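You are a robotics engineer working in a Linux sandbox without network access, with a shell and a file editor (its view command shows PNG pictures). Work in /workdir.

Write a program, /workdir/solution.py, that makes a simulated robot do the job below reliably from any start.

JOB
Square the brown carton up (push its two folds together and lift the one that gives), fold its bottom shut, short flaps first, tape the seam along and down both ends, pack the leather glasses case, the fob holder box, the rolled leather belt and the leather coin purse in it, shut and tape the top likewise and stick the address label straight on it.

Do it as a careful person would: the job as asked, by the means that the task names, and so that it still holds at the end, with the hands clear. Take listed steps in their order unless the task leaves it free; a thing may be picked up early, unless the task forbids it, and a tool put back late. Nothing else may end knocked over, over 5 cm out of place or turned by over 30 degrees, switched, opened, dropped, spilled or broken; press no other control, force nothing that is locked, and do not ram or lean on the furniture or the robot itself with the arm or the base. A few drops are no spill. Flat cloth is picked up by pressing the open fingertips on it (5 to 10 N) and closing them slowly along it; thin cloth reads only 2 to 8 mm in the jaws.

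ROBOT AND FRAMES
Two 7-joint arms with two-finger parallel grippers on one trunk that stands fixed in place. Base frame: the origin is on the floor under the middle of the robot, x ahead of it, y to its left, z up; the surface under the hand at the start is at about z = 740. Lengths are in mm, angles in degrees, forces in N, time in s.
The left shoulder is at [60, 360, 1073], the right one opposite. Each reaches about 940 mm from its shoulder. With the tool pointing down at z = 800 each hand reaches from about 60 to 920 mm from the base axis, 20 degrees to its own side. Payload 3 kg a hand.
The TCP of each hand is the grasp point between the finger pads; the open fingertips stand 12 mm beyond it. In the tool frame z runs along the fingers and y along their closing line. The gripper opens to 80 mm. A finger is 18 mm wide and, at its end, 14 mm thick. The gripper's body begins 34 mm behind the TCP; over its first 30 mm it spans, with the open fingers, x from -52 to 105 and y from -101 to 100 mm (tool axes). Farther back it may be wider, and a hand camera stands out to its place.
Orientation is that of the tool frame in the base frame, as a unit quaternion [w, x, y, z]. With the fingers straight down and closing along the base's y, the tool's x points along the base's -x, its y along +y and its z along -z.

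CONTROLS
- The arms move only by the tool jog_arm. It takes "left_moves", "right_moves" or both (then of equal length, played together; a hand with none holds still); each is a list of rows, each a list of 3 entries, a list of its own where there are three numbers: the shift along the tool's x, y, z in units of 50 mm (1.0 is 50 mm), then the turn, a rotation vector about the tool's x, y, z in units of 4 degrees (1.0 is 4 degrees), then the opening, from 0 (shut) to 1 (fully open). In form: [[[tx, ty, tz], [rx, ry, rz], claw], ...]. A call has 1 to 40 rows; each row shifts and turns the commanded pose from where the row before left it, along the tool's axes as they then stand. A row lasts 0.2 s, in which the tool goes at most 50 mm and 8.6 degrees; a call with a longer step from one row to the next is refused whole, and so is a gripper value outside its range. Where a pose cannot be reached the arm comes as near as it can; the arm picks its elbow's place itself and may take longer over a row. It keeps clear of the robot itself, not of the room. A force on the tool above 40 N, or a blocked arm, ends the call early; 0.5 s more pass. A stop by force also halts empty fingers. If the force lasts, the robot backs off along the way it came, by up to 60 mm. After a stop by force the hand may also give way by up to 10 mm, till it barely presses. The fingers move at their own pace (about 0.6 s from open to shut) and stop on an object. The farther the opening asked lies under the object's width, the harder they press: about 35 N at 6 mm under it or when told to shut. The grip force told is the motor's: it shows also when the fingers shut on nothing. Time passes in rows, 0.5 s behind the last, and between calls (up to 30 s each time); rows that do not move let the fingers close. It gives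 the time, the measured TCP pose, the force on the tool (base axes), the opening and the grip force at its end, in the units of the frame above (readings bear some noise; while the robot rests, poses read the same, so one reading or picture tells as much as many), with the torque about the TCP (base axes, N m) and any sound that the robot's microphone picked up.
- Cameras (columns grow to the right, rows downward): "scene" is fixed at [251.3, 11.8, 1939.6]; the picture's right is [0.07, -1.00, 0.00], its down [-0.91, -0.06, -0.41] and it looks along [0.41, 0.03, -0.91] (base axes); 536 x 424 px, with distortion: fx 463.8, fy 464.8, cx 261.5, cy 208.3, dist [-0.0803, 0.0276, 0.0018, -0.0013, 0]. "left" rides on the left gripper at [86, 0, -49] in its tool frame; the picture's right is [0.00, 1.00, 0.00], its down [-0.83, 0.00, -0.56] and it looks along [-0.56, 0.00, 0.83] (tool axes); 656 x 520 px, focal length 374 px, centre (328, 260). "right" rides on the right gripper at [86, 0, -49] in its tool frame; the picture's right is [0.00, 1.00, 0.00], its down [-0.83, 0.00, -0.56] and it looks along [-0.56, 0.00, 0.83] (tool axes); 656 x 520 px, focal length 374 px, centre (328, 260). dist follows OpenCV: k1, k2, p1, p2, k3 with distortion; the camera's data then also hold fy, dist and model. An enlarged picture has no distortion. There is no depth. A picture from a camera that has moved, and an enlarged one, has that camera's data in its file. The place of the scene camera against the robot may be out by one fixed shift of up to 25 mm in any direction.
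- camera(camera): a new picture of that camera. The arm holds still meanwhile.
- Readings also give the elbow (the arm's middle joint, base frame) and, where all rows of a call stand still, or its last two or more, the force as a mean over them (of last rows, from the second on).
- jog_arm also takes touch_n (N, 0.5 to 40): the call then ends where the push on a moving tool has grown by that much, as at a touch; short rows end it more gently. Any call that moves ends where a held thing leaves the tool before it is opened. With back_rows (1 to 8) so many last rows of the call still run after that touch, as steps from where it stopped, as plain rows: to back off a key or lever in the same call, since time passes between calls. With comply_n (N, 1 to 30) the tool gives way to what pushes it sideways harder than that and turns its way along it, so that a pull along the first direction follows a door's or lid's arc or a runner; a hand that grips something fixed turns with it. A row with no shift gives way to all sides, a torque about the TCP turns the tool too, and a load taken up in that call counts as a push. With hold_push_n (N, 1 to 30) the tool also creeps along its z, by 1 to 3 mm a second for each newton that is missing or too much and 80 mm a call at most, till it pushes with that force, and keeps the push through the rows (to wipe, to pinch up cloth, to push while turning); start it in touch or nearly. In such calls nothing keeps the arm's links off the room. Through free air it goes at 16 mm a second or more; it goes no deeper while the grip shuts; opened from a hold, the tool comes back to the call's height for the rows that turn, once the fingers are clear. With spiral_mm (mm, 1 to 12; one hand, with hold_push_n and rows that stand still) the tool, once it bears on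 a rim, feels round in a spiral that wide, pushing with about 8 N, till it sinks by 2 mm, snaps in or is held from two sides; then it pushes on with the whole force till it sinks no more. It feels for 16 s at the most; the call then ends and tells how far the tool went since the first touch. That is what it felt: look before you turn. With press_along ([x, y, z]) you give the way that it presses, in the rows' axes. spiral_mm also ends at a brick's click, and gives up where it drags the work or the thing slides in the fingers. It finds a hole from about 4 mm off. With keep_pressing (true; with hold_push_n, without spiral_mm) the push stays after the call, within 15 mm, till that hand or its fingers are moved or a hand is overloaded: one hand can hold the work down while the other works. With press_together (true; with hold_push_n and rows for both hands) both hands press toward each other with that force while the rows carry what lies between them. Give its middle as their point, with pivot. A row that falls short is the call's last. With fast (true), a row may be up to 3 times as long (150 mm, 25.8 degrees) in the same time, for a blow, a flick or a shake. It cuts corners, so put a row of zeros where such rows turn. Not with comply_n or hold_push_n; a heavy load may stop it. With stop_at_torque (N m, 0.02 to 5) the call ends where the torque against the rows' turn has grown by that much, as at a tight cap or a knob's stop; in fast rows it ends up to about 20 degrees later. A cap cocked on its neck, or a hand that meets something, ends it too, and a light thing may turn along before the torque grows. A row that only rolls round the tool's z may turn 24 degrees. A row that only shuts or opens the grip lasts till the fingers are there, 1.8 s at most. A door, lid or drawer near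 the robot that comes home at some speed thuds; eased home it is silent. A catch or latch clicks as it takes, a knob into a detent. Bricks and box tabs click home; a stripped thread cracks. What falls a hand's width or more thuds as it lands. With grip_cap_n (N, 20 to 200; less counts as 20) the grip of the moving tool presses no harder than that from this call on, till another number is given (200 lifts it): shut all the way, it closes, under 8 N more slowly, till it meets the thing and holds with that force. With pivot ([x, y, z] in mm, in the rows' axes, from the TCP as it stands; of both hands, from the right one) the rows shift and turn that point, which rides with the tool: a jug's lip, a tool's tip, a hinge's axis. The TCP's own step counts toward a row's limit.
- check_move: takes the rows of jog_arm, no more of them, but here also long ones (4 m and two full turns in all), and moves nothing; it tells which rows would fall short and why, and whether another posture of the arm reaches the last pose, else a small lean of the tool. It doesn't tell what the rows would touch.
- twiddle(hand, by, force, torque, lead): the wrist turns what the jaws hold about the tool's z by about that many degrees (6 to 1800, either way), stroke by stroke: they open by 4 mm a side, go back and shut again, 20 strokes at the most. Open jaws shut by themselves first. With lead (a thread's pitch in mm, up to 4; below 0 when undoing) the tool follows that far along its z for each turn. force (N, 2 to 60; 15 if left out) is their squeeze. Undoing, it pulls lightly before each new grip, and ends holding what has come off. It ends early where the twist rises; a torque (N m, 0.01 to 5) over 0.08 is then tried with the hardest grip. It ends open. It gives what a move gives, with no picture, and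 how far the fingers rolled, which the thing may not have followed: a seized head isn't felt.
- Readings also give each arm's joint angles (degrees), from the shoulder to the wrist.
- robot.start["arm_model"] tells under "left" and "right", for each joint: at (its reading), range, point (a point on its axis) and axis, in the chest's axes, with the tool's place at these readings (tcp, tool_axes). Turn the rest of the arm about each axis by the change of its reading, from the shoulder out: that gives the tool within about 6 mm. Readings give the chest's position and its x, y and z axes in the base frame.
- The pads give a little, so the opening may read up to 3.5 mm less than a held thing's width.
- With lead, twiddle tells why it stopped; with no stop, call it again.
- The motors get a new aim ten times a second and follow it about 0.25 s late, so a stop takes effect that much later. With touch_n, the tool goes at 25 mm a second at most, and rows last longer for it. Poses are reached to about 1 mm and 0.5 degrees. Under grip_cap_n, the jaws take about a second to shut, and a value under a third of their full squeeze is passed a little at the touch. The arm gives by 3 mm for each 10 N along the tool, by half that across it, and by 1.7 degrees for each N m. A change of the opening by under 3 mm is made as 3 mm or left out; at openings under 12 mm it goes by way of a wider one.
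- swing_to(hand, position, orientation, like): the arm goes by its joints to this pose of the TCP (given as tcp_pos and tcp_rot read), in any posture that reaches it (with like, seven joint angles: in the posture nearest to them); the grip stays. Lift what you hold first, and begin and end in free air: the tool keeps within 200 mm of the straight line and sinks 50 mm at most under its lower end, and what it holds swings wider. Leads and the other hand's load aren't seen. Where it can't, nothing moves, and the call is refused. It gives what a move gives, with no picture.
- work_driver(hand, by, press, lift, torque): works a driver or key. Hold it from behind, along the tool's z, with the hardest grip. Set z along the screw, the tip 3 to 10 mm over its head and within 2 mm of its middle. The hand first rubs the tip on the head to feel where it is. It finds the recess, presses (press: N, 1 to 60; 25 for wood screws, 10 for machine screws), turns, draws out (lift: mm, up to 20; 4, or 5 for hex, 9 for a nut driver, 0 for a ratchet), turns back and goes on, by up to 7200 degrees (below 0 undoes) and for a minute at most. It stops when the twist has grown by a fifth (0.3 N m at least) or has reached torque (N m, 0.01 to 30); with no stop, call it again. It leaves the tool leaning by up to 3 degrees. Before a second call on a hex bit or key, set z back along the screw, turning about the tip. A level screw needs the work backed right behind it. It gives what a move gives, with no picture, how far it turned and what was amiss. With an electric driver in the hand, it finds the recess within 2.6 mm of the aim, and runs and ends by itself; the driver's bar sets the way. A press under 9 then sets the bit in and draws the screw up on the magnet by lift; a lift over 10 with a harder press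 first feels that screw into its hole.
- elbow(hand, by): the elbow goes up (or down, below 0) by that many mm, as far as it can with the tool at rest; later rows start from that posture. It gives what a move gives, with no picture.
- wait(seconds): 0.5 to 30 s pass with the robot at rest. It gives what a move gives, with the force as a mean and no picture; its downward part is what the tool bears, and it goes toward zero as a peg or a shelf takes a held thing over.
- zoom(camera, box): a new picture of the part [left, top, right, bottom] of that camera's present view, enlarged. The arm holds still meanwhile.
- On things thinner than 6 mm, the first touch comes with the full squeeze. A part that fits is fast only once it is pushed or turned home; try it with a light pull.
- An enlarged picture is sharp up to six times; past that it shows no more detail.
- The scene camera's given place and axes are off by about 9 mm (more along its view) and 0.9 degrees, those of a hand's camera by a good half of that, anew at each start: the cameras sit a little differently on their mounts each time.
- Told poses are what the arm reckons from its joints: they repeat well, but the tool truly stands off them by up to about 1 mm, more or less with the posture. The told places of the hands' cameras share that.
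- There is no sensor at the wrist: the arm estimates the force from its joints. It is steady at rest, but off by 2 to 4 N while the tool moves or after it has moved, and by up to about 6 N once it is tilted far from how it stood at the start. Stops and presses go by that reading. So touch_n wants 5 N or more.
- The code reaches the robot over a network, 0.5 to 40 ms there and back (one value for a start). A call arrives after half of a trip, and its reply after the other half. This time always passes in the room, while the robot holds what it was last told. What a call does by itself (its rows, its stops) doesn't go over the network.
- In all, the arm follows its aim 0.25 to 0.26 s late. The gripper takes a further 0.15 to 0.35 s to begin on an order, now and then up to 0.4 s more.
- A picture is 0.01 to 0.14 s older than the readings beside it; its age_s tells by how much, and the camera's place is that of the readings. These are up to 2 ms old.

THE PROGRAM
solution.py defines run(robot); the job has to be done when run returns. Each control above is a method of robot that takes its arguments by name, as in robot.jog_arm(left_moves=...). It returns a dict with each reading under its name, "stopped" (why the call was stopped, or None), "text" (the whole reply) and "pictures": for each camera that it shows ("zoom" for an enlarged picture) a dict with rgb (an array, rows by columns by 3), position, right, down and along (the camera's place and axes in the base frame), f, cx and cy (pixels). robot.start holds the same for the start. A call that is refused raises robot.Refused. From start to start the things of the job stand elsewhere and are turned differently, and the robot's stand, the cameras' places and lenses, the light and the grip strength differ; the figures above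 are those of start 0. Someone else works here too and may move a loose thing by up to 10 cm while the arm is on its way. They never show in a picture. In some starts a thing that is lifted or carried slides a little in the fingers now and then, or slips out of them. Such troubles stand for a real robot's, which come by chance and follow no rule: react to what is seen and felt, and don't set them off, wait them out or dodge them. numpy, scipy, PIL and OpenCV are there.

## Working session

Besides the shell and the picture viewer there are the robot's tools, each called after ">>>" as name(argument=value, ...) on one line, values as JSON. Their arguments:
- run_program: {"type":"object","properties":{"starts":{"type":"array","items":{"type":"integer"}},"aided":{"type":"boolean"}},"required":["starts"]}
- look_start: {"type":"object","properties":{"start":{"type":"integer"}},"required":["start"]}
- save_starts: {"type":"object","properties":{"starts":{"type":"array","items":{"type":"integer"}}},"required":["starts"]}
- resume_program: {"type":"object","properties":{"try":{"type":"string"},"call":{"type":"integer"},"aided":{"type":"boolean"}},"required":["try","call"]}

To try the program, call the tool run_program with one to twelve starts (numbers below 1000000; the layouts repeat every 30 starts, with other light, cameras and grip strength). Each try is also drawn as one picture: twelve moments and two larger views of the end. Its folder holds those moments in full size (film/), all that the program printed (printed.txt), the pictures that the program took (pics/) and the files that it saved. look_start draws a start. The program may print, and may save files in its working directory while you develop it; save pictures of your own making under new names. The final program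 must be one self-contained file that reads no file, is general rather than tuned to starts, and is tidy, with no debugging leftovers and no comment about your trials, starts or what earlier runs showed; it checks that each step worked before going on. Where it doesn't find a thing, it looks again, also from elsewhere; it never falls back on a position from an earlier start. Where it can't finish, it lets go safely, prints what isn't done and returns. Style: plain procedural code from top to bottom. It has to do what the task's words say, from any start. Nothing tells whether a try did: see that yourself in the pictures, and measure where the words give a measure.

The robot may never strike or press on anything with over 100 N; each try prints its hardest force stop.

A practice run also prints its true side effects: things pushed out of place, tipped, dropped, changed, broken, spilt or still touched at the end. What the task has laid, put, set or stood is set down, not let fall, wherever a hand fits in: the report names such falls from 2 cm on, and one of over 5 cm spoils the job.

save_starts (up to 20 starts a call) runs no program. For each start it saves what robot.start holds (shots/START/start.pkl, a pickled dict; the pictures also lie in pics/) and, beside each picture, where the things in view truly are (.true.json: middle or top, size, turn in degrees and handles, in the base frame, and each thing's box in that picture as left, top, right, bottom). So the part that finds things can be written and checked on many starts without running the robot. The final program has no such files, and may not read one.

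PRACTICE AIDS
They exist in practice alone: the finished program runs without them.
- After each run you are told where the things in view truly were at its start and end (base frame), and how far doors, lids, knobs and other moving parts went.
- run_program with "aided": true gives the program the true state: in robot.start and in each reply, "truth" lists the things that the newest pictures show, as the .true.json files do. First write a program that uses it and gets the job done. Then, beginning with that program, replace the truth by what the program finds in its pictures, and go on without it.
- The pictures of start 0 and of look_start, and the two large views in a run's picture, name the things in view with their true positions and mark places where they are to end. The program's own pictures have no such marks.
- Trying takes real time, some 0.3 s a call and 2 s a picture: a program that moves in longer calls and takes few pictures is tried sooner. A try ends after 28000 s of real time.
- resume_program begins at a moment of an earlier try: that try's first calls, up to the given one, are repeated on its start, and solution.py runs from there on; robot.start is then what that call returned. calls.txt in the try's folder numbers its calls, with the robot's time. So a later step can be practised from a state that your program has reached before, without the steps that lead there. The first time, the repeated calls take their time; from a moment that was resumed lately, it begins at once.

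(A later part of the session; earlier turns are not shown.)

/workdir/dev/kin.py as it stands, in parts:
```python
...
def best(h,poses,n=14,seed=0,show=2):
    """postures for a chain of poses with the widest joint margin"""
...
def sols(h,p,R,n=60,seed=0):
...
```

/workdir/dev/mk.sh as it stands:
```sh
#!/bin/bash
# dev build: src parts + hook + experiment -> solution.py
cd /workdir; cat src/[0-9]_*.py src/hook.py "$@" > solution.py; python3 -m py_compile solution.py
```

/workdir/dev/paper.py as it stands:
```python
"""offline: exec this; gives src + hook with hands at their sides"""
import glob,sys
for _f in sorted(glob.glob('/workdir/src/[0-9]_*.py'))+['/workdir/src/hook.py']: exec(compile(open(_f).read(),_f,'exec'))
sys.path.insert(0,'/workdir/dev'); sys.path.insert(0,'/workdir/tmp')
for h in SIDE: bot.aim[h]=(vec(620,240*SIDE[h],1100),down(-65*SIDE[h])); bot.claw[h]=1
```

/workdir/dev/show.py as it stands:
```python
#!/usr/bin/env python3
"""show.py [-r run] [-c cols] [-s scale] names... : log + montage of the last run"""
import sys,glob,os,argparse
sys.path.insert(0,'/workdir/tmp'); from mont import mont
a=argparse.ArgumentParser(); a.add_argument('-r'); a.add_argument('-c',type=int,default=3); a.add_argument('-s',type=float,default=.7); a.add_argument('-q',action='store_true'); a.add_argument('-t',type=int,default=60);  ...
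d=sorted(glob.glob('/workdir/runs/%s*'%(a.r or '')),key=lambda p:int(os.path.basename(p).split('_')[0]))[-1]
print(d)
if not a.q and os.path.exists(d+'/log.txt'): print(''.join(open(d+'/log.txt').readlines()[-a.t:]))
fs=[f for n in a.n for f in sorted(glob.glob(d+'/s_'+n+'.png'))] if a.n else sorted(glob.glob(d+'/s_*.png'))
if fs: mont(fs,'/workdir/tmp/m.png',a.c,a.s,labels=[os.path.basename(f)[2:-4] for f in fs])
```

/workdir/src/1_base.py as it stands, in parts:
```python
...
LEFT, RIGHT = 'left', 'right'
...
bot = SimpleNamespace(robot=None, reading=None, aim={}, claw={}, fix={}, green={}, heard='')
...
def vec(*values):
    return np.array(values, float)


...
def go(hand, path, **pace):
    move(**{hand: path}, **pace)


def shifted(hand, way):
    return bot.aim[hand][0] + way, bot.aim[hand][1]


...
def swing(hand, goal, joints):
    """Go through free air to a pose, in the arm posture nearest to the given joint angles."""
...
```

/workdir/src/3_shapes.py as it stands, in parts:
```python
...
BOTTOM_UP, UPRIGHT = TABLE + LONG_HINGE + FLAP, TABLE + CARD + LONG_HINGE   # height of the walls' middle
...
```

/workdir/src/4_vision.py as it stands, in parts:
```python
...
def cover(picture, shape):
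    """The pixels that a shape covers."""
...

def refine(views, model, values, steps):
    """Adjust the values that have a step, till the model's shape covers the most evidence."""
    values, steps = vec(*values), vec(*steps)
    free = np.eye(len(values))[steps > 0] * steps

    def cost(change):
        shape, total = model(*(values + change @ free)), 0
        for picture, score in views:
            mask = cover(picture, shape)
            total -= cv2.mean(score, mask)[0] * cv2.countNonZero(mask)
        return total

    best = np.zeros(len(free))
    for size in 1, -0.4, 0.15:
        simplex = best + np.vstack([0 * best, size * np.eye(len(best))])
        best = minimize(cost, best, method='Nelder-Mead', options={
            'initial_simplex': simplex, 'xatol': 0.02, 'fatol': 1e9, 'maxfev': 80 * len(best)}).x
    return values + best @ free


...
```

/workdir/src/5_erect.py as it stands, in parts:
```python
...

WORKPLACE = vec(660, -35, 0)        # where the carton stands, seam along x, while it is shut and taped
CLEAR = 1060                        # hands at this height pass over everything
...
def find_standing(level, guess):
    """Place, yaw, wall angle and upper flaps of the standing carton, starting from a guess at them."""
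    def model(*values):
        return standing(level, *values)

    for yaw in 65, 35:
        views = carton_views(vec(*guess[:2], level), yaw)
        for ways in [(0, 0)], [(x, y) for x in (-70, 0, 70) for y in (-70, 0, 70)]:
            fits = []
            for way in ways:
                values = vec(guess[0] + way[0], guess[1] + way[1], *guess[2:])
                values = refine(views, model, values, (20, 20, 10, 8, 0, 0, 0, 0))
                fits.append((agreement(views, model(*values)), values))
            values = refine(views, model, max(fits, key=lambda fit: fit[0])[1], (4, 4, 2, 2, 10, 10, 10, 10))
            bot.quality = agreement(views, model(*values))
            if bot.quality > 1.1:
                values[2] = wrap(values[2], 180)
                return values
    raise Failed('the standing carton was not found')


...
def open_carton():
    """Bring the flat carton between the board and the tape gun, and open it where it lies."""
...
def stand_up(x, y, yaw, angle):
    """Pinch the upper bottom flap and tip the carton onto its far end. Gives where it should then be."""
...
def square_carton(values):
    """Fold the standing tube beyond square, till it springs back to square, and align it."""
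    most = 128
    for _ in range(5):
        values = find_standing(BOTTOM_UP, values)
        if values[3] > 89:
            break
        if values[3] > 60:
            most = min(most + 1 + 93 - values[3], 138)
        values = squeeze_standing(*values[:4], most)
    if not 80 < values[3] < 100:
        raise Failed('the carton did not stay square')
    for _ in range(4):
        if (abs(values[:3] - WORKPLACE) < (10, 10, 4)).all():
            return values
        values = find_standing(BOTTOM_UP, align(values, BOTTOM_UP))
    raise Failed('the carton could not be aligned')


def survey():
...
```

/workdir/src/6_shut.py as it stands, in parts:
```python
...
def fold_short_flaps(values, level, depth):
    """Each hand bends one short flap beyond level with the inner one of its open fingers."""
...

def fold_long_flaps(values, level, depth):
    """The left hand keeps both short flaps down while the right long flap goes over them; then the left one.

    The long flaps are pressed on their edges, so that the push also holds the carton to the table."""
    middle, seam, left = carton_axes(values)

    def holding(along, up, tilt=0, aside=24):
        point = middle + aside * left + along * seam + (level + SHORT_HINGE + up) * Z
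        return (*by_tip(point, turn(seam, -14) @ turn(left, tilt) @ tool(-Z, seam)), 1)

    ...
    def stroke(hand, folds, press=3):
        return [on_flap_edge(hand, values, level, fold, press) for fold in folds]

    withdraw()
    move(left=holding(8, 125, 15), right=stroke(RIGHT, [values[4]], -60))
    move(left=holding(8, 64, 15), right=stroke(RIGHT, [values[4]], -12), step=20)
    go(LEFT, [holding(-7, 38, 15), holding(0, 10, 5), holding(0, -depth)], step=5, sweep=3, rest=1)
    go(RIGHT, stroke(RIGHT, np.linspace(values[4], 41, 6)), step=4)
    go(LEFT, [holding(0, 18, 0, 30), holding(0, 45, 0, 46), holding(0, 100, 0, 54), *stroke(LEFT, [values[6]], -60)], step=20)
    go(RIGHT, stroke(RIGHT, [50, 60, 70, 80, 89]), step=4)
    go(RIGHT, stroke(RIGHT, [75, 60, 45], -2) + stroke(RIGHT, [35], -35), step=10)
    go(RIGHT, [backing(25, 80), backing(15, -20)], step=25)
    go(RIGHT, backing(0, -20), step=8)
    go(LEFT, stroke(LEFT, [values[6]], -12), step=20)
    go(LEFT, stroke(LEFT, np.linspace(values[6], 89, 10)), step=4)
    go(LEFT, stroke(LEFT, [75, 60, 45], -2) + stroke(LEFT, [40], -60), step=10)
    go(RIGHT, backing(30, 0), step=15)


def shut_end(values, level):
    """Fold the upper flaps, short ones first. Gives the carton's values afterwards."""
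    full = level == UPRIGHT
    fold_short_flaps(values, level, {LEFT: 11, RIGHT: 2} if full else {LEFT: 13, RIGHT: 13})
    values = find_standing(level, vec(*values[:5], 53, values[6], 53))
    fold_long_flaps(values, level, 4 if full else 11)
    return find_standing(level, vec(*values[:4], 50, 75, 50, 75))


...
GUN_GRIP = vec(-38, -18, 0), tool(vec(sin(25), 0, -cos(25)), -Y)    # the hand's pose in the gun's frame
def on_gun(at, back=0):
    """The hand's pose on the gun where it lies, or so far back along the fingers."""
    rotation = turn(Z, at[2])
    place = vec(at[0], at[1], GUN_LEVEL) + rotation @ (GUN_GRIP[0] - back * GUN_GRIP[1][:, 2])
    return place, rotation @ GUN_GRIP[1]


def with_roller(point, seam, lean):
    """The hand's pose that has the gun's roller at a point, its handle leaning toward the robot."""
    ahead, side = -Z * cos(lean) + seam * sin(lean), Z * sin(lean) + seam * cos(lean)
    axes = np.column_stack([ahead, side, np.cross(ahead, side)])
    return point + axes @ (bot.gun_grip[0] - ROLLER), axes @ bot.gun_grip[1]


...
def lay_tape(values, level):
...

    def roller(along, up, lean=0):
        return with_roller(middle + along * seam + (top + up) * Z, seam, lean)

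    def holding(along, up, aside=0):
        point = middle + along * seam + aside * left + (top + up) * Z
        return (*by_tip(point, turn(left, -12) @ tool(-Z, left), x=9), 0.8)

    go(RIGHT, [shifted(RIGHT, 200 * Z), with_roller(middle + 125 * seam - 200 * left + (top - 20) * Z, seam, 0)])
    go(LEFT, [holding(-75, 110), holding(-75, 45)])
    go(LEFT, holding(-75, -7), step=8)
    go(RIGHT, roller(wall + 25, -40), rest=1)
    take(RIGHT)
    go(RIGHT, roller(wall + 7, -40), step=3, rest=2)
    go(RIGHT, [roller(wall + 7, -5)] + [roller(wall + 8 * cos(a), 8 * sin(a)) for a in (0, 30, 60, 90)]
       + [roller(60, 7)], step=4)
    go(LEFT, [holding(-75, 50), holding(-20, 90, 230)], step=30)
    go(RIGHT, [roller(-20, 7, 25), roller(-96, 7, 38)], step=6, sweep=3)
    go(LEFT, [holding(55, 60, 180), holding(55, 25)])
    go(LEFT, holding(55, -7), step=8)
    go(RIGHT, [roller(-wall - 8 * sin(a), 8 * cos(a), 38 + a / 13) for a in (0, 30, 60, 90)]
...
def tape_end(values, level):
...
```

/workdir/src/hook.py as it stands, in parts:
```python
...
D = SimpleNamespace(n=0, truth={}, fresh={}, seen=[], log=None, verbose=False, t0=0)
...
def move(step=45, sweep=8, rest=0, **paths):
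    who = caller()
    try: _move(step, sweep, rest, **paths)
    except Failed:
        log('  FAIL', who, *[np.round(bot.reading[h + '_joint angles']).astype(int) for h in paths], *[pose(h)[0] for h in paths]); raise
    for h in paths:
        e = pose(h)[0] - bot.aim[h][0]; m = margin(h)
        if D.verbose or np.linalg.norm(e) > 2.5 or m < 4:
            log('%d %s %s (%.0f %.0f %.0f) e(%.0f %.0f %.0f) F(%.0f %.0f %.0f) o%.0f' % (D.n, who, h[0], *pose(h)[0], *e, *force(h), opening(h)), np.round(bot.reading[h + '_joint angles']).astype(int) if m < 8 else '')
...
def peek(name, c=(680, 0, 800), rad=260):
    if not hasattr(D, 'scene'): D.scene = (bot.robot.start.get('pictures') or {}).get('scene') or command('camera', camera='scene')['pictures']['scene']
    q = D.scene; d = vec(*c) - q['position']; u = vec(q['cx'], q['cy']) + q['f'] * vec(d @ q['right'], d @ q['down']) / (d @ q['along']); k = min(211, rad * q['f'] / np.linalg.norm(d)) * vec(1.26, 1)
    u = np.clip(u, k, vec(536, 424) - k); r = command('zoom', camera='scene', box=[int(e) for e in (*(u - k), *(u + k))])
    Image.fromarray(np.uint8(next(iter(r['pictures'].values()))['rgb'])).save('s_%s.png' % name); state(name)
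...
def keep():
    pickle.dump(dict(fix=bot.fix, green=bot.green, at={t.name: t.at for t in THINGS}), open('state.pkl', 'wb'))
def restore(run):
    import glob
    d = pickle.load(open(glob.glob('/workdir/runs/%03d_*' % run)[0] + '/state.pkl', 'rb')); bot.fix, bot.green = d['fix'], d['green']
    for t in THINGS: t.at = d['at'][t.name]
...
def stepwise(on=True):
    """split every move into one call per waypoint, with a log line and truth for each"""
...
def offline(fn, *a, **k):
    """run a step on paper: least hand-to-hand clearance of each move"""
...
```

```bash
cd /workdir; python3 dev/show.py -t 200 | tail -n +20 | sed 's/fold_long_flaps//' | paste - - | cut -c1-170
```

```text
15 :783 r (711 -111 989) e(-1 1 6) F(-3 -1 10) o0 	  ## 16  @673,37,859 y-179.0 t90 bbf=1 bw=92 lbf=105 rbf=106
17 :783 r (711 -102 989) e(-1 -0 6) F(-5 -2 11) o0 	  ## 18  @673,38,859 y-179.0 t90 bbf=8 bw=92 lbf=105 rbf=106
19 :783 r (711 -92 987) e(-1 -0 6) F(-4 -1 12) o0 	  ## 20  @673,38,859 y-179.0 t90 bbf=15 bw=92 lbf=105 rbf=106
21 :783 r (711 -83 984) e(-1 -0 6) F(-3 -0 10) o0 	  ## 22  @673,38,859 y-179.0 t90 bbf=23 bw=92 ftf=1 lbf=105 rbf=106
23 :783 r (711 -74 979) e(-1 -0 6) F(-3 -1 9) o0 	  ## 24  @673,38,859 y-179.0 t90 bbf=32 bw=92 lbf=105 rbf=106
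25 :783 r (711 -65 972) e(-1 1 4) F(-3 1 7) o0 	  ## 26  @673,37,859 y-179.0 t90 bbf=41 bw=92 lbf=105 rbf=106
27 :784 l (670 -2 932) e(0 0 0) F(-2 -1 0) o80 	  ## 28  @673,37,859 y-179.0 t90 bbf=41 bw=92 lbf=83 rbf=88
29 :784 l (670 13 958) e(-0 -1 -0) F(-2 0 -0) o80 	  ## 30  @673,37,859 y-179.0 t90 bbf=42 bw=92 lbf=83 rbf=88
31 :784 l (670 22 1013) e(-0 0 -1) F(-1 -2 -0) o80 	  ## 32  @673,37,859 y-179.0 t90 bbf=42 bw=92 lbf=83 rbf=88
33 :784 l (669 73 1039) e(-1 -0 0) F(-1 1 -0) o0 	  ## 34  @673,36,859 y-179.0 t90 bbf=42 bw=92 lbf=83 rbf=88
35 :785 r (711 -57 964) e(-1 1 3) F(-2 -0 6) o0 	  ## 36  @673,37,859 y-179.0 t90 bbf=51 bw=92 lbf=84 rbf=88
37 :785 r (711 -50 955) e(-1 1 3) F(-1 -1 6) o0 	  ## 38  @673,37,859 y-179.0 t90 bbf=60 bw=92 lbf=86 rbf=88
39 :785 r (711 -45 944) e(-1 0 2) F(-2 -1 6) o0 	  ## 40  @673,37,859 y-179.0 t90 bbf=70 bw=92 lbf=87 rbf=89
41 :785 r (712 -42 935) e(-0 -0 3) F(-2 -0 5) o0 	  ## 42  @673,37,859 y-179.0 t90 bbf=80 bw=92 lbf=88 rbf=89
43 :785 r (712 -41 925) e(-0 -0 3) F(-1 -0 4) o0 	  ## 44  @674,37,859 y-179.0 t90 bbf=88 bw=92 lbf=89 rbf=89
45 :786 r (711 -46 943) e(-1 0 1) F(-2 1 3) o0 	  ## 46  @673,36,859 y-179.0 t90 bbf=72 bw=92 lbf=87 rbf=89
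47 :786 r (711 -53 956) e(-1 1 0) F(-0 0 1) o0 	  ## 48  @673,37,859 y-179.0 t90 bbf=58 bw=92 lbf=85 rbf=88
49 :786 r (711 -64 970) e(-1 1 1) F(-2 -0 1) o0 	  ## 50  @673,38,859 y-179.0 t90 bbf=43 bw=92 lbf=83 rbf=88
51 :786 r (711 -89 1006) e(-1 2 -0) F(-1 1 1) o0 	  ## 52  @673,38,859 y-179.0 t90 bbf=41 bw=92 lbf=82 rbf=88
53 :787 r (669 -146 992) e(-1 1 0) F(-1 1 -0) o80 	  ## 54  @673,38,859 y-179.0 t90 bbf=41 bw=92 lbf=82 rbf=88
55 :787 r (669 -135 893) e(-1 2 0) F(-1 1 1) o80 	  ## 56  @673,38,859 y-179.0 t90 bbf=41 bw=92 lbf=82 rbf=88
57 :788 r (669 -123 893) e(-1 -1 1) F(-2 -0 0) o80 	  ## 58  @673,39,859 y-179.0 t90 bbf=41 bw=92 lbf=82 rbf=88
59 :789 l (670 51 996) e(-0 0 -0) F(-2 -1 2) o0 	  ## 60  @673,39,859 y-179.0 t90 bbf=41 bw=92 lbf=82 rbf=88
61 :790 l (670 44 989) e(0 0 6) F(-3 2 12) o0 	  ## 62  @673,38,859 y-179.0 t90 bbf=41 bw=92 lbf=82 rbf=88
63 :790 l (671 32 988) e(1 0 5) F(-2 5 11) o0 	  ## 64  @673,37,859 y-179.0 t90 bbf=38 bw=91 fbf=9 lbf=83 rbf=87
65 :790 l (671 21 986) e(1 1 5) F(-1 6 8) o0 	  ## 66  @673,37,859 y-180.0 t90 bbf=36 bw=91 fbf=18 lbf=83 rbf=86
67 :790 l (671 9 980) e(1 0 5) F(-2 4 9) o0 	  ## 68  @673,37,859 y-180.0 t90 bbf=35 bw=90 fbf=29 lbf=84 rbf=85
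69 :790 l (671 -1 974) e(1 0 4) F(0 2 9) o0 	  ## 70  @673,37,859 y-180.0 t90 bbf=35 bw=90 fbf=39 lbf=85 rbf=85
71 :790 l (671 -10 966) e(1 0 4) F(0 4 8) o0 	  ## 72  @673,37,859 y-180.0 t90 bbf=35 bw=90 fbf=49 lbf=86 rbf=86
73 :790 l (671 -18 956) e(1 1 3) F(-0 2 6) o0 	  ## 74  @673,37,859 y-180.0 t90 bbf=35 bw=90 fbf=59 lbf=87 rbf=87
75 :790 l (672 -23 946) e(2 1 3) F(-1 3 6) o0 	  ## 76  @674,37,859 y-180.0 t90 bbf=35 bw=90 fbf=69 lbf=88 rbf=88
77 :790 l (672 -26 936) e(2 1 3) F(-2 3 6) o0 	  ## 78  @674,37,859 y-180.0 t90 bbf=35 bw=90 fbf=78 lbf=88 rbf=88
79 :790 l (672 -28 925) e(2 1 3) F(-0 3 6) o0 	  ## 80  @674,37,859 y-180.0 t90 bbf=35 bw=90 fbf=88 lbf=89 rbf=89
81 :791 l (670 -24 943) e(0 -0 1) F(-2 0 2) o0 	  ## 82  @673,38,859 y-180.0 t90 bbf=35 bw=90 fbf=72 lbf=88 rbf=88
83 :791 l (670 -17 957) e(0 -0 1) F(-1 -0 -0) o0 	  ## 84  @673,37,859 y-180.0 t90 bbf=35 bw=90 fbf=58 lbf=87 rbf=87
85 :791 l (671 -5 970) e(1 0 1) F(1 -1 0) o0 	  ## 86  @673,37,859 y-180.0 t90 bbf=35 bw=90 fbf=44 lbf=86 rbf=85
87 :791 l (670 27 1025) e(0 -0 1) F(-2 0 0) o0 	  ## 88  @673,37,859 y-180.0 t90 bbf=35 bw=90 fbf=42 lbf=86 rbf=85
89 :792 r (669 -152 914) e(-1 -0 1) F(-2 0 0) o80 	  ## 90  @673,37,859 y-180.0 t90 bbf=35 bw=90 fbf=42 lbf=86 rbf=85
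91 withdraw:498 l (671 27 1060) e(1 -0 0) F(-2 0 1) o0 	91 withdraw:498 r (670 -152 1061) e(0 -0 1) F(-1 0 1) o80 
  ## 92  @673,37,859 y-180.0 t90 bbf=35 bw=90 fbf=42 lbf=86 rbf=85	93 withdraw:498 l (659 240 1061) e(-1 -0 1) F(0 1 0) o80 
93 withdraw:498 r (660 -240 1061) e(-0 -0 1) F(-1 1 0) o80 	  ## 94  @673,37,859 y-180.0 t90 bbf=35 bw=90 fbf=42 lbf=86 rbf=85
  see 98 standing [673 -35   0  89  36 100  41 101] q1.8 err [ 0.2 -0.1] yaw 0.2 ang 90 bb=35 fb=42 lb=86 rb=85	  ## 100 a @673,37,859 y-180.0 t90 bbf=35 bw=90 fbf=42 lbf
real s 84 robot s 303 calls 100	
```

```bash
cd /workdir; for f in e14 e15 e17 e18 e19; do echo "## $f"; grep -v '^def box_truth' dev/$f.py | cut -c1-230; done
```

```text
## e14
def fp(e,M,s,z,roll,lean,gap):
    w=np.cross(Z,s); zt=-e*w
    R=rot(s,e*lean)@rot(w,roll)@frame(zt,np.cross(zt,-Z))
    tip=M+Z*z+e*w*(73.5+gap+9*sind(lean))
    return tip-R@V(0,0,12),R,1
def main():
    swing(R_,V(640,-260,1050),rot(Z,150)@DOWN,[10,10,1,115,0,50,-140])
    peek('0',rad=330)
    M,s,w=box_truth(); T=911
    go(R_,M+s*105+Z*945,frame(-Z,-w),1); snap('right','far'); 
    move(right=(V(600,-300,1050),rot(Z,90)@DOWN))
    move(left=[(V(560,300,1050),DOWN,1),(M-s*130+Z*960,frame(-Z,w),1)]); snap('left','near'); 
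    go(L,V(600,350,1050),DOWN)
    def both(z,roll,lean,gap,M=M,s=s): return dict(left=fp(1,M,s,z,roll,lean,gap),right=fp(-1,M,s,z,roll,lean,gap))
    b=both(950,0,22,70)
    swing(L,*b['left'][:2],[-3,55,15,80,52,75,-130]); swing(R_,*b['right'][:2],[1,36,19,115,105,43,-150])
    move(**both(852,0,22,25),tag='pre'); move(**both(852,0,22,-5),step=4,tag='sq',hold=2); peek('1',rad=330)
    M1=V(670,0,0); s1=rot(Z,-10)@X
    move(**both(930,0,0,-5,M1,s1),step=15,turn=4,tag='up'); peek('2',rad=330)
    for a in (60,120,180): move(**both(930,a,0,-5,M1,s1),turn=6,tag='r%d'%a)
    peek('3',rad=330); joints()
    move(**both(860,180,22,-5,M1,s1),step=15,turn=4,tag='dn'); snap('scene'); state()
    move(**both(800,180,22,-5,M1,s1),step=8,tag='dn',hold=2); peek('4',rad=330)
    move(**both(800,180,22,25,M1,s1),step=6); move(**both(950,180,22,70,M1,s1)); peek('5',rad=330)
## e15
def fp(e,M,s,z,roll,lean,gap):
    w=np.cross(Z,s); zt=-e*w
    R=rot(s,e*lean)@rot(w,roll)@frame(zt,np.cross(zt,-Z))
    tip=M+Z*z+e*w*(73.5+gap+9*sind(lean))
    return tip-R@V(0,0,12),R,1
def main():
    peek('0',rad=330)
    M,s,w=box_truth(); T=911
    def both(z,roll,lean,gap,M=M,s=s): return dict(left=fp(1,M,s,z,roll,lean,gap),right=fp(-1,M,s,z,roll,lean,gap))
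    def st(): snap('scene'); state()
    g=-9
    move(**both(852,0,22,g),step=4,tag='sq',hold=2); st()
    M1=V(670,0,0); s1=rot(Z,-10)@X
    move(**both(890,0,22,g),step=10,tag='up'); st()
    move(**both(930,0,22,g,M1,s1),step=10,turn=3,tag='up'); st()
    move(**both(930,0,11,g,M1,s1),step=10,turn=2,tag='ln'); st()
    move(**both(930,0,0,g,M1,s1),step=10,turn=2,tag='ln'); st()
    move(left=[fp(1,M1,s1,930,a,0,g) for a in (60,120,180)],right=[fp(-1,M1,s1,930,a,0,g) for a in (60,120,180)],turn=6,tag='r'); st()
    move(**both(930,180,11,g,M1,s1),step=10,turn=2,tag='ln'); st()
    move(**both(930,180,22,g,M1,s1),step=10,turn=2,tag='ln'); st()
    move(**both(830,180,22,g,M1,s1),step=10,tag='dn'); st()
    move(**both(798,180,22,g,M1,s1),step=5,tag='dn',hold=2); st()
    move(**both(798,180,22,25,M1,s1),step=6); move(**both(950,180,22,70,M1,s1)); peek('5',rad=330)
## e17
def main():
    peek('0',(700,120,800),330)
    M,s,w=box_truth(); log(M,s)
    swing(R_,V(600,-280,1020),rot(Z,80)@DOWN,[10,5,1,120,0,50,-70]); swing(L,V(600,300,1020),rot(Z,-100)@DOWN,[0,0,1,125,0,50,-100])
    def long(e,u,h,lean=30,ds=0):
        z=-Z*cosd(lean)-e*w*sind(lean); R=frame(z,e*s)
        return M+e*w*(70-u)+s*ds+Z*(840+h)-R@V(0,0,12),R,0
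    def both(u,h,le=20): return dict(left=long(1,u,h,le,-20),right=long(-1,u,h,le,20))
    move(**both(18,110)); move(**both(18,55),step=10,tag='in')
    for a in (0,30,60,90,110,125):
        r=np.interp(a,[0,90,125],[55,48,42]); move(**both(-r*sind(a)+9*cosd(a),r*cosd(a)+4*sind(a)),step=6,tag='sp%d'%a)
    peek('1')
    move(**both(-40,30),step=10); move(**both(-40,130)); move(right=(V(600,-280,1020),DOWN),left=(V(620,300,1000),DOWN,1)); peek('2',(700,120,800),330)
    M,s,w=box_truth()
    t=S.truth['leather glasses case']; c=V(*t['centre']); a=rot(Z,t['yaw'])@X
    R=frame(-Z,np.cross(Z,a))
    if R[1,0]<0: R=frame(-Z,-np.cross(Z,a))
    p=V(c[0],c[1],776-10+12)
    go(L,p+Z*80,R,.9); go(L,p,step=15,tag='at'); grip(L,0,hold=2,tag='g'); shift(L,[0,0,200],step=20,tag='up'); snap('left','3'); log(S.truth['leather glasses case'])
    R=frame(-Z,w); p=M+s*8+Z*800
    go(L,p+Z*180,R); go(L,p+Z*90); S.strict=False
    for h in (60,40,25,15,5):
        go(L,p+Z*h,step=5,tag='dn%d'%h,hold=2); snap('scene'); state()
    snap('left','4'); log(S.truth['leather glasses case'])
    grip(L,.8,hold=2); go(L,p+Z*180,step=15); snap('left','5'); log(S.truth['leather glasses case']); go(L,V(620,300,1000)); peek('6')
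## e18
def lab(tag):
    t=S.truth['address label']; log('  lab',tag,{k:v for k,v in t.items() if k not in('name','box')},force(R_),S.r['right_opening'])
def main():
    peek('0',(720,-200,800),330)
    t=S.truth['address label']; c=V(*t['centre']); d=rot(Z,t['yaw'])@Y; T=45
    R=frame(d*cosd(T)-Z*sind(T),-(d*sind(T)+Z*cosd(T))); log(R[:,0])
    if R[1,0]>0: R=frame(R[:,2],-R[:,1])
    p=c-d*(57-17)-R[:,2]*12
    go(R_,V(600,-400,1020),DOWN,.45)
    swing(R_,p-R[:,2]*80,R,[0,10,1,125,0,0,90*0]); snap('right','1'); 
    go(R_,p,step=8,tag='at'); snap('right','2'); lab('at'); grip(R_,0,hold=2,tag='g'); snap('right','3'); lab('g')
    for k,dd in enumerate((-d*10+Z*10,-d*20+Z*20,-d*30+Z*30,-d*40+Z*40)):
        shift(R_,dd,step=4,tag='peel',hold=2); snap('right','4_%d'%k); lab(k)
    peek('5',(680,-400,880),200); joints()
## e19
def lab(tag):
    snap('scene'); t=S.truth['address label']; log('  lab',tag,{k:v for k,v in t.items() if k not in('name','box','size')},force(R_),S.r['right_opening'])
def main():
    S.grip[R_]=0
    peek('0',(700,-100,800),330)
    M,s,w=box_truth(); log(M,s); T=45; H=911
    R=frame(s*cosd(T)-Z*sind(T),-(s*sind(T)+Z*cosd(T)))
    if R[:,0]@w>0: R=frame(R[:,2],-R[:,1])
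    at=lambda a,h:(M+w*25+s*a+Z*(H+h),R)
    S.strict=False
    go(R_,S.cmd[R_][0]+Z*130); go(R_,*at(-10,130),tag='over'); joints(); lab('over'); snap('right','1')
    for a,h in((-10,95),(-15,85),(-30,70),(-42,50),(-50,30),(-53,22)):
        go(R_,*at(a,h),step=5,hold=2,tag='dn'); lab(h); snap('right','2_%03d'%(100-h))
    RL=frame(-Z,w); pl=lambda a,b,h:(M+w*(25+b)+s*a+Z*(H+12+h),RL,.4)
    move(left=[(V(620,300,1020),rot(Z,0)@DOWN),pl(45,100,60),pl(45,0,40)]); move(left=pl(45,0,-4),step=5,hold=2,tag='press'); lab('p')
    grip(R_,.3,hold=2); lab('open'); snap('right','3')
    shift(R_,-s*20,step=4); lab('back');snap('right','4'); shift(R_,-s*20+Z*10,step=4); lab('back'); snap('right','5')
    shift(R_,-s*40+Z*60-w*200); 
    move(left=pl(-50,0,-4),step=8,hold=2,tag='wipe'); lab('w'); move(left=pl(-50,0,80)); snap('left','6'); move(left=(V(600,350,1050),DOWN)); peek('7',rad=170); lab('end')
```

```bash
cd /workdir; cat dev/x1.py; cat dev/kin.py | head -60; cut -c1-200 runs/036*/log.txt runs/037*/log.txt runs/038*/log.txt | grep -v '##' | head -70
```

```text
def main():
    t=time.process_time(); calibrate_cameras(); log(bot.fix, time.process_time()-t)
    peek('0',(730,0,760),330); peek('1',(730,0,750),220)
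import numpy as np, pickle
from scipy.spatial.transform import Rotation as Rot
from scipy.optimize import least_squares
_s=pickle.load(open('/workdir/shots/0/start.pkl','rb')); AM=_s['arm_model']; CH=np.array([0,0,1072.9])
def _rod(a,t):
    K=np.array([[0,-a[2],a[1]],[a[2],0,-a[0]],[-a[1],a[0],0]]); return np.eye(3)+np.sin(t)*K+(1-np.cos(t))*K@K
def fk(h,q,full=False):
    m=AM[h]; R=np.eye(3); t=np.zeros(3); pts=[]; axs=[]
    for i in range(7):
        a=np.array(m['axis'][i]); a=a/np.linalg.norm(a); p=np.array(m['point'][i])
        pts.append(R@p+t+CH); axs.append(R@a)
        Ri=_rod(a,np.radians(q[i]-m['at'][i])); t=R@(p-Ri@p)+t; R=R@Ri
    P=R@np.array(m['tcp'])+t+CH; T=R@np.array(m['tool_axes']).T
    return (P,T,np.array(pts),np.array(axs)) if full else (P,T)
LO=np.array([r[0] for r in AM['right']['range']]); HI=np.array([r[1] for r in AM['right']['range']])
HOME=np.array([15,-5,5,126,0,59,20.])
def ik(h,p,R,q0=HOME,it=60,w0=.03):
    q=np.array(q0,float); mid=(LO+HI)/2
    for k in range(it):
        P,T,pts,axs=fk(h,q,True)
        e=np.r_[(p-P)/300,Rot.from_matrix(R@T.T).as_rotvec()]
        J=np.vstack([np.cross(axs,P-pts).T/300,axs.T])
        u=(q-mid)/((HI-LO)/2); g=-np.sign(u)*np.abs(u)**7
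        Ji=J.T@np.linalg.inv(J@J.T+2e-3*np.eye(6))
        N=np.eye(7)-np.linalg.pinv(J)@J
        d=Ji@e+(N@g)*(w0*10 if k<it-8 else 0)
        d*=min(1,.3/max(1e-9,np.abs(d).max()))
        q=np.clip(q+np.degrees(d),LO,HI)
    P,T=fk(h,q)
    return q,np.linalg.norm(p-P)+5*np.degrees(np.linalg.norm(Rot.from_matrix(R@T.T).as_rotvec()))
def margin(q):
    m=np.minimum(q-LO,HI-q); m[3]=min(HI[3]-q[3],q[3]-27); return m.min()
def path(h,poses,q0=HOME,verbose=True):
    q=np.array(q0,float); p0,R0=fk(h,q); out=[]
    for p,R in poses:
        p=np.array(p,float); rv=Rot.from_matrix(R0.T@R).as_rotvec(); n=int(max(1,np.linalg.norm(p-p0)/50,np.linalg.norm(rv)/.2)); worst=0; mm=99
        for i in range(1,n+1):
            q,e=ik(h,p0+(p-p0)*i/n,R0@Rot.from_rotvec(rv*i/n).as_matrix(),q,it=14); worst=max(worst,e); mm=min(mm,margin(q))
        p0,R0=p,R; out.append((q,worst,mm))
        if verbose:
            pts=fk(h,q,True)[2]
            print(h[0],np.round(p).astype(int),'q',np.round(q).astype(int),'err %.0f marg %.0f'%(worst,mm),'elb',np.round(pts[3]).astype(int),'wr',np.round(pts[5]).astype(int))
    return out
def best(h,poses,n=14,seed=0,show=2):
    """postures for a chain of poses with the widest joint margin"""
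    rs=np.random.RandomState(seed); res=[]; s=1 if h=='right' else -1
    for k in range(n):
        q0=HOME*np.array([s,1,s,1,1,1,1])+rs.randn(7)*np.array([35,20,35,15,50,25,90])
        q,e=ik(h,np.array(poses[0][0],float),poses[0][1],np.clip(q0,LO+5,HI-5),it=50)
        if e>2: continue
        if any(np.abs(q-r[2]).max()<25 for r in res): continue
        o=path(h,poses,q,False)
        res.append((max(x[1] for x in o),min(x[2] for x in o),q,o[-1][0]))
    res.sort(key=lambda r:(r[0]>3,-r[1],r[0]))
    for r in res[:show]:
        pts=fk(h,r[2],True)[2]
        print(' ',h[0],'err %.0f marg %.0f'%r[:2],np.round(r[2]).astype(int),'->',np.round(r[3]).astype(int),'elb',np.round(pts[3]).astype(int))
    if not res: print(' ',h[0],'none')
    return res
def sols(h,p,R,n=60,seed=0):
[661.   20.5   0. ] [ 0.9 -0.5 -0. ]
4 swing r [   5.   16.    1.  135.  -28.    5. -147.] 
6 at l (601 54 927) e(1 -1 4|0) F(2 2 9) o64
6 at r (702 -268 769) e(0 -0 -0|0) F(2 2 2) o48
7 hold l (601 54 924) e(1 -0 5|0) F(0 2 10) o63
8 grip r (702 -268 769) e(0 -0 -0|0) F(2 1 1) o22
  gun 0 gam 24.8 [-37.8 -18.4  -0.2] d [ 84.4 -17.2  39. ] F [1.6 0.7 1.2] T [-0.19, -0.19, -0.1]
10 lift r (702 -268 828) e(-0 0 -0|0) F(1 0 -4) o22
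  gun 1 gam 24.7 [-38.5 -17.9  -0.5] d [ 85.4 -17.1  39.2] F [ 1.3  0.3 -3.5] T [0.03, 0.47, 0.15]
14 up r (763 -173 1080) e(-1 -1 -0|0) F(2 -0 -3) o22
  gun 2 gam 25.6 [-40.  -17.6  -0.8] d [ 84.8 -17.2  40.6] F [ 1.9 -0.4 -3.4] T [0.1, 0.14, 0.29]
  q [ 11  24  20 111 -11  47   7] [ -21   24   34  103   75   38 -112]
16 front r (813 -63 1043) e(-0 0 -0|0) F(4 -1 -4) o22
  gun 3 gam 25.6 [-39.6 -17.   -1.3] d [ 84.8 -16.9  40.7] F [ 3.7 -1.  -4.2] T [0.27, 0.22, 0.46]
  q [ 11  24  20 111 -11  47   7] [  -6   40   32   86   68   26 -105]
  gun  gam 25.6 [-39.6 -16.9  -1.3] d [ 84.8 -16.9  40.7] F [ 3.6 -0.9 -4.1] T [0.25, 0.22, 0.47]
4 l l (601 54 921) e(0 -0 1|0) F(1 3 12) o63
5 touch r (790 -50 1043) e(10 -8 0|1) F(4 -4 -3) o22
    ! stopped in row 10 (right hand): the force on the tool changed by as much as was asked; the commanded pose now  ['heard: rip']
a 112.65537269043534
  gun  gam 25.3 [-39.3 -17.6  -0.8] d [ 84.4 -18.1  39.9] F [ 3.7 -3.8 -2.7] T [0.01, -0.05, 0.38]
7 press r (788 -48 1043) e(1 -1 1|0) F(7 -6 -3) o22
8 up r (789 -48 1089) e(1 -0 2|0) F(5 -3 -1) o22
    !  ['heard: rip, rip']
10 corner r (783 -45 1102) e(2 -1 2|0) F(5 -1 0) o22
12 top r (729 -13 1106) e(-0 2 4|2) F(1 -1 5) o23
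    !  ['heard: rip, rip']
17 top r (604 55 1103) e(0 1 6|1) F(2 -1 5) o22
    !  ['heard: rip, rip, rip, rip']
  gun  gam 25.3 [-41.  -16.4  -1.1] d [ 84.2 -17.6  39.7] F [ 1.8 -0.7  5.1] T [-0.14, -0.02, 0.36]
  gun  gam 25.3 [-40.9 -16.5  -1. ] d [ 84.2 -17.5  39.7] F [ 1.8 -0.7  5.3] T [-0.15, -0.03, 0.37]
5 l l (711 58 924) e(-0 -0 3|0) F(0 1 8) o80
6 top r (504 107 1088) e(1 -0 0|1) F(2 -0 7) o22
    !  ['heard: rip, rip, rip, rip']
  q [  -8   49   37   80    3   63 -100] [ 114   14  -68  118  164   15 -191]
7 corner r (468 126 1063) e(-0 1 -1|1) F(1 1 -0) o22
  q [  -8   49   37   80    3   63 -100] [ 134   45  -85  124  160   23 -164]
8 down r (468 125 1043) e(-0 -0 -2|1) F(-0 1 -0) o22
    !  ['heard: rip']
  q [  -8   49   37   80    3   63 -100] [ 133   50  -84  125  161   26 -160]
9 down r (468 125 1023) e(0 -0 -2|1) F(-2 1 -2) o22
  q [  -8   49   37   80    3   63 -100] [ 132   54  -82  126  164   28 -159]
10 down r (468 125 1008) e(-0 -0 -2|1) F(-1 1 -3) o22
  q [  -8   49   37   80    3   63 -100] [ 132   61  -82  126  164   30 -152]
12 tw-38 r (483 117 1020) e(-1 -0 -2|1) F(-4 -1 -3) o22
    !  ['heard: snap']
  q [  -8   49   37   80    3   63 -100] [ 130   54  -82  126  157   31 -147]
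13 tw-30 r (503 106 1031) e(-2 0 -1|1) F(-4 1 0) o22
  q [  -8   49   37   79    3   63 -100] [ 126   47  -82  126  149   34 -142]
14 tw-22 r (526 94 1038) e(-1 -0 -1|1) F(-2 1 2) o22
  q [  -8   49   37   80    3   63 -100] [ 121   41  -81  125  142   37 -135]
16 off r (495 111 1037) e(1 -1 -2|0) F(3 -2 -3) o22
18 off r (478 121 1121) e(1 -0 -2|0) F(2 0 -4) o22
```

```bash
cd /workdir; python3 - <<'EOF'
s=open('src/6_shut.py').read()
s=s.replace("go(RIGHT, stroke(RIGHT, [50, 60, 70, 80, 89]), step=4)","go(RIGHT, stroke(RIGHT, [50, 60, 70, 80, 90]) + stroke(RIGHT, [90], 8), step=4, rest=1)")
s=s.replace("go(LEFT, stroke(LEFT, np.linspace(values[6], 89, 10)), step=4)","go(LEFT, stroke(LEFT, np.linspace(values[6], 90, 10)) + stroke(LEFT, [90], 8), step=4, rest=1)")
s=s.replace("""    go(RIGHT, [shifted(RIGHT, 200 * Z), with_roller(middle + 125 * seam - 200 * left + (top - 20) * Z, seam, 0)])
    go(LEFT, [holding(-75, 110), holding(-75, 45)])
    go(LEFT, holding(-75, -7), step=8)
    go(RIGHT, roller(wall + 25, -40), rest=1)
""","""    go(RIGHT, shifted(RIGHT, 220 * Z))
    swing(RIGHT, with_roller(vec(740, -190, 940), seam, 10), [-30, 50, 50, 80, 40, 45, -100])
    go(LEFT, [holding(-75, 120), holding(-75, 62)])
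    go(LEFT, holding(-75, -5), step=8)
    go(RIGHT, [roller(wall + 25, 20, 10), roller(wall + 20, -40)], rest=1)
""")
s=s.replace("x=9), 0.8)","x=9), 1)")
s=s.replace("vec(*values[:4], 50, 75, 50, 75)","vec(*values[:4], 50, 87, 50, 87)")
open('src/6_shut.py','w').write(s)
s=open('src/5_erect.py').read()
s=s.replace("WORKPLACE = vec(660, -35, 0) ","WORKPLACE = vec(648, -35, 0) ")
s=s.replace("""            values = refine(views, model, max(fits, key=lambda fit: fit[0])[1], (4, 4, 2, 2, 10, 10, 10, 10))
""","""            values = max(fits, key=lambda fit: fit[0])[1]
            for flap in np.eye(8)[[4, 6, 5, 7]]:
                values = min((values + flap * (fold - values @ flap) for fold in (values @ flap, -60, -30, 0, 30, 60, 90)),
                             key=lambda other: round(mismatch(views, model(*other)) / 150))
            values = refine(views, model, values, (4, 4, 2, 2, 8, 8, 8, 8))
            values[4:] = np.minimum(values[4:], 90)
""")
s=s.replace("< (10, 10, 4)).all()","< (8, 10, 4)).all()")
open('src/5_erect.py','w').write(s)
s=open('src/4_vision.py').read()
s=s.replace('''def refine(views''','''def mismatch(views, shape):
    """The evidence against a shape, summed over the pixels that it covers."""
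    masks = [cover(picture, shape) for picture, _ in views]
    return -sum(cv2.mean(score, mask)[0] * cv2.countNonZero(mask) for (_, score), mask in zip(views, masks))


def refine(views''')
s=s.replace('''        shape, total = model(*(values + change @ free)), 0
        for picture, score in views:
            mask = cover(picture, shape)
            total -= cv2.mean(score, mask)[0] * cv2.countNonZero(mask)
        return total
''','''        return mismatch(views, model(*(values + change @ free)))
''')
open('src/4_vision.py','w').write(s)
EOF
cat > dev/x4.py <<'EOF'
def main():
    survey(); keep()
    v=stand_up(*open_carton())
    v=square_carton(v); peek('square')
    v=shut_end(v,BOTTOM_UP); peek('shut')
    D.verbose=True
    v=tape_end(v,BOTTOM_UP); peek('taped')
EOF
python3 - <<'EOF'
exec(open('/workdir/dev/paper.py').read())
import kin
bot.gun_grip=GUN_GRIP
for q,e in kin.sols('right',*with_roller(vec(740,-190,940),X,10))[:0]: pass
kin.best('right',[with_roller(vec(740,-190,940),X,10),with_roller(vec(777,-35,930),X,10),with_roller(vec(772,-35,870),X,0),with_roller(vec(708,-35,918),X,0),with_roller(vec(628,-35,918),X,25),with_roller(vec(552,-35,918),X,38),with_roller(vec(536,-35,835),X,45)],show=4)
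v=vec(648,-35,0,90,50,87,50,87)
bot.aim[RIGHT]=on_gun(vec(740,-250,0)); bot.heard='snap'
offline(lay_tape,v,BOTTOM_UP)
EOF
dev/mk.sh dev/x4.py
```

```text
  r err 0 marg 11 [  -8   24   10   92   66   73 -122] -> [   1   -8   31  153  126   52 -198] elb [ 263 -374 1328]
  r err 0 marg 9 [  17   25  -21   91   77   81 -124] -> [  35   -6   -3  153  126   49 -200] elb [ 264 -329 1326]
  r err 0 marg 6 [  41   35  -55   91   92   94 -125] -> [  68   -8  -37  152  125   46 -203] elb [ 270 -267 1305]
  r err 0 marg 3 [ -40   33   52   94   46   60 -114] -> [ -90   12  121  152  125   42 -206] elb [ 267 -449 1309]
```

```bash
cd /workdir; python3 - <<'EOF'
s=open('src/6_shut.py').read()
s=s.replace("""    go(RIGHT, shifted(RIGHT, 220 * Z))
    swing(RIGHT, with_roller(vec(740, -190, 940), seam, 10), [-30, 50, 50, 80, 40, 45, -100])
""","""    go(RIGHT, [shifted(RIGHT, 170 * Z), with_roller(vec(740, -190, top + 30), seam, 10)])
""")
open('src/6_shut.py','w').write(s)
EOF
dev/mk.sh dev/x4.py
```

```text
(no output)
```

>>> run_program(starts=[4], aided=true)

```text
start 4: the program ran to its end; ended at 239 s after 126 calls; force stops 1, the hardest at 44 N; side effects: carton left bottom is still touched; carton right bottom is still touched; picture: runs/061_start4/film.png
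truly, at the start (base frame, mm): brown carton middle [712.0, 93.0, 742.0], turned -81.0 degrees; leather glasses case middle [825.0, 335.0, 761.0], turned -93.0 degrees; brown carton inside top [670.0, 86.0, 813.0], turned -81.0 degrees; fob holder box middle [730.0, 335.0, 763.0], turned -86.0 degrees; rolled leather belt middle [635.0, 385.0, 760.0], turned 120.0 degrees; leather coin purse middle [638.0, 285.0, 757.0], turned -2.0 degrees; address label middle [773.0, -411.0, 815.0], turned -112.0 degrees; brown carton back bottom flap middle [650.0, -58.0, 751.0], turned to 0.0 degrees (shut 90.0, open 0.0); brown carton right bottom flap middle [659.0, -88.0, 744.0], turned to -0.0 degrees (shut 90.0, open 0.0); brown carton back wall middle [733.0, -46.0, 751.0], turned to 178.0 degrees (shut 90.0, open 0.0); red tape gun middle [725.0, -253.0, 769.0], turned 3.0 degrees; brown carton front bottom flap middle [629.0, 80.0, 742.0], turned to 0.0 degrees (shut 90.0, open 0.0); brown carton left bottom flap middle [628.0, 110.0, 748.0], turned to 0.0 degrees (shut 90.0, open 0.0); brown carton back top flap middle [816.0, -33.0, 751.0], turned to 0.0 degrees (shut 90.0, open 0.0); brown carton left wall middle [707.0, 122.0, 748.0], turned to 2.0 degrees (shut 90.0, open 0.0)
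truly, at the end (base frame, mm): brown carton middle [662.0, 33.0, 859.0], turned 178.0 degrees; leather glasses case middle [825.0, 335.0, 761.0], turned -93.0 degrees; brown carton inside top [660.0, -39.0, 901.0], turned 178.0 degrees; fob holder box middle [730.0, 335.0, 763.0], turned -86.0 degrees; rolled leather belt middle [635.0, 385.0, 760.0], turned 120.0 degrees; leather coin purse middle [638.0, 285.0, 757.0], turned -2.0 degrees; address label middle [773.0, -411.0, 815.0], turned -112.0 degrees; brown carton left bottom flap middle [723.0, -40.0, 914.0], turned to 71.7 degrees (shut 90.0, open 0.0); brown carton right bottom flap middle [587.0, -38.0, 915.0], turned to 70.8 degrees (shut 90.0, open 0.0); brown carton right wall middle [554.0, -35.0, 859.0], turned to 86.5 degrees (shut 90.0, open 0.0); brown carton left wall middle [757.0, -43.0, 859.0], turned to 86.5 degrees (shut 90.0, open 0.0); brown carton back bottom flap middle [648.0, -112.0, 943.0], turned to -2.2 degrees (shut 90.0, open 0.0); brown carton front bottom flap middle [662.0, 34.0, 943.0], turned to -2.4 degrees (shut 90.0, open 0.0); brown carton right top flap middle [554.0, -34.0, 779.0], turned to 0.1 degrees (shut 90.0, open 0.0); brown carton left top flap middle [757.0, -43.0, 779.0], turned to 0.0 degrees (shut 90.0, open 0.0); brown carton back wall middle [648.0, -110.0, 859.0], turned to 93.5 degrees (shut 90.0, open 0.0)
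truly, parts that move: brown carton back bottom flap turns from 90 (shut) to 0 (open) degrees: 0 at the start, -6.7 to 0.2 on the way, -2.2 at the end; brown carton right bottom flap turns from 90 (shut) to 0 (open) degrees: -0 at the start, -0 to 70.8 on the way, 70.8 at the end; brown carton back wall turns from 90 (shut) to 0 (open) degrees: 178 at the start, 45 to 178 on the way, 93.5 at the end; brown carton front bottom flap turns from 90 (shut) to 0 (open) degrees: 0 at the start, -2.4 to 0 on the way, -2.4 at the end; brown carton left bottom flap turns from 90 (shut) to 0 (open) degrees: 0 at the start, 0 to 71.7 on the way, 71.7 at the end; brown carton back top flap turns from 90 (shut) to 0 (open) degrees: 0 at the start, 0 to 0.3 on the way, 0.3 at the end; brown carton left wall turns from 90 (shut) to 0 (open) degrees: 2 at the start, 2 to 135 on the way, 86.5 at the end; brown carton left top flap turns from 90 (shut) to 0 (open) degrees: 0 at the start, 0 to 0 on the way, 0 at the end
```

```bash
cd /workdir; python3 dev/show.py -t 200 | cut -c1-190
```

```text
/workdir/runs/061_start4
  see 28 order board [730.3 335.   -0.1] q1.8 err [ 0.3 -0.  -0.1]
  see 28 tape gun [ 722.4 -250.8    3.8] q1.4 err [-2.6  2.2  0.8]
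  see 33 lying [711.5  91.9   8.5   2.9] q1.8 err [-0.5 -1.1 -0.5  0.9]
35 slide_flat:566 l (700 174 760) e(1 1 6) F(-2 2 10) o0 
35 slide_flat:566 r (727 -12 764) e(0 -1 5) F(-4 -3 8) o0 
36 slide_flat:567 l (615 181 760) e(3 0 6) F(3 1 8) o0 
36 slide_flat:567 r (615 -7 764) e(3 -1 6) F(4 0 8) o0 
  see 42 lying [617.1  97.4   1.6   2.8] q1.6 err [ 0.1 -0.6 -0.4  0.8]
45 push_folds:591 l (604 207 756) e(1 7 1) F(-0 16 -1) o0 
45 push_folds:591 r (613 -151 775) e(1 -7 0) F(2 -15 1) o0 
46 push_folds:592 l (607 86 759) e(1 2 3) F(0 7 2) o0 
46 push_folds:592 r (613 -169 893) e(1 -3 1) F(2 -6 2) o0 
  see 53 lying [620.2  49.9   1.1  30.9] q1.6 err [-0.8 -1.1  0.1  0.7]
60 stand_up:639 r (687 0 962) e(0 0 3) F(0 0 4) o3 
61 stand_up:640 r (687 0 962) e(0 0 3) F(1 0 -0) o32 
  see 67 standing [642  -5  90  38   1   0   1   1] q1.7 err [0.7 0.3] yaw -0.0 ang 38
  see 82 standing [646  -1  47  87   1   2   1   0] q1.5 err [ 0.1 -0.6] yaw -0.7 ang 86
  see 96 standing [648  -1  41  93   1   2   0   0] q1.5 err [ 0.2 -0.5] yaw 0.0 ang 93
  see 108 standing [658 -37   0  87   3   1   0   0] q1.5 err [ 0.8 -1. ] yaw -0.2 ang 87
  see 120 standing [651 -37   0  84   3   1   0   0] q1.5 err [ 0.4 -1.1] yaw -0.0 ang 84
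  ## 121 square @658,36,859 y180.0 t90 bw=95
  ! 125 ['stopped in row 20 (left hand): the force on the tool passed its limit at 44 N (the readings are from after the stop); the commanded pose is now the measured one']
  FAIL fold_short_flaps:754 [ 35  17   3 122  12  30 -62] [ 17  49   6  66   8  62 -73] [534.5 -21.5 925.1] [773.6 -59.3 928. ]
FAILED stopped in row 20 (left hand): the force on the tool passed its limit at 44 N (the readings are from after the stop); the commanded pose is now the measured one
  ## 126 fail @662,33,859 y178.0 t90 bbf=-2 bw=93 fbf=-2 lbf=71 rbf=70
real s 203 robot s 239 calls 126
```

```bash
cd /workdir; sed -i "s/\*\[pose(h)\[0\] for h in paths\]); raise/*[pose(h)[0] for h in paths], 'F', *[force(h) for h in paths]); raise/" src/hook.py; cat > dev/x3.py <<'EOF'
def main():
    restore(61); stepwise(2)
    v=vec(651,-37,0,84,3,1,0,0)
    fold_short_flaps(v,BOTTOM_UP,{LEFT:13,RIGHT:13})
EOF
dev/mk.sh dev/x3.py; python3 -c "
from PIL import Image
a=Image.open('/workdir/runs/061_start4/s_fail.png'); b=Image.open('/workdir/runs/061_start4/s_square.png'); print(a.size)"
```

```text
(536, 421)
```

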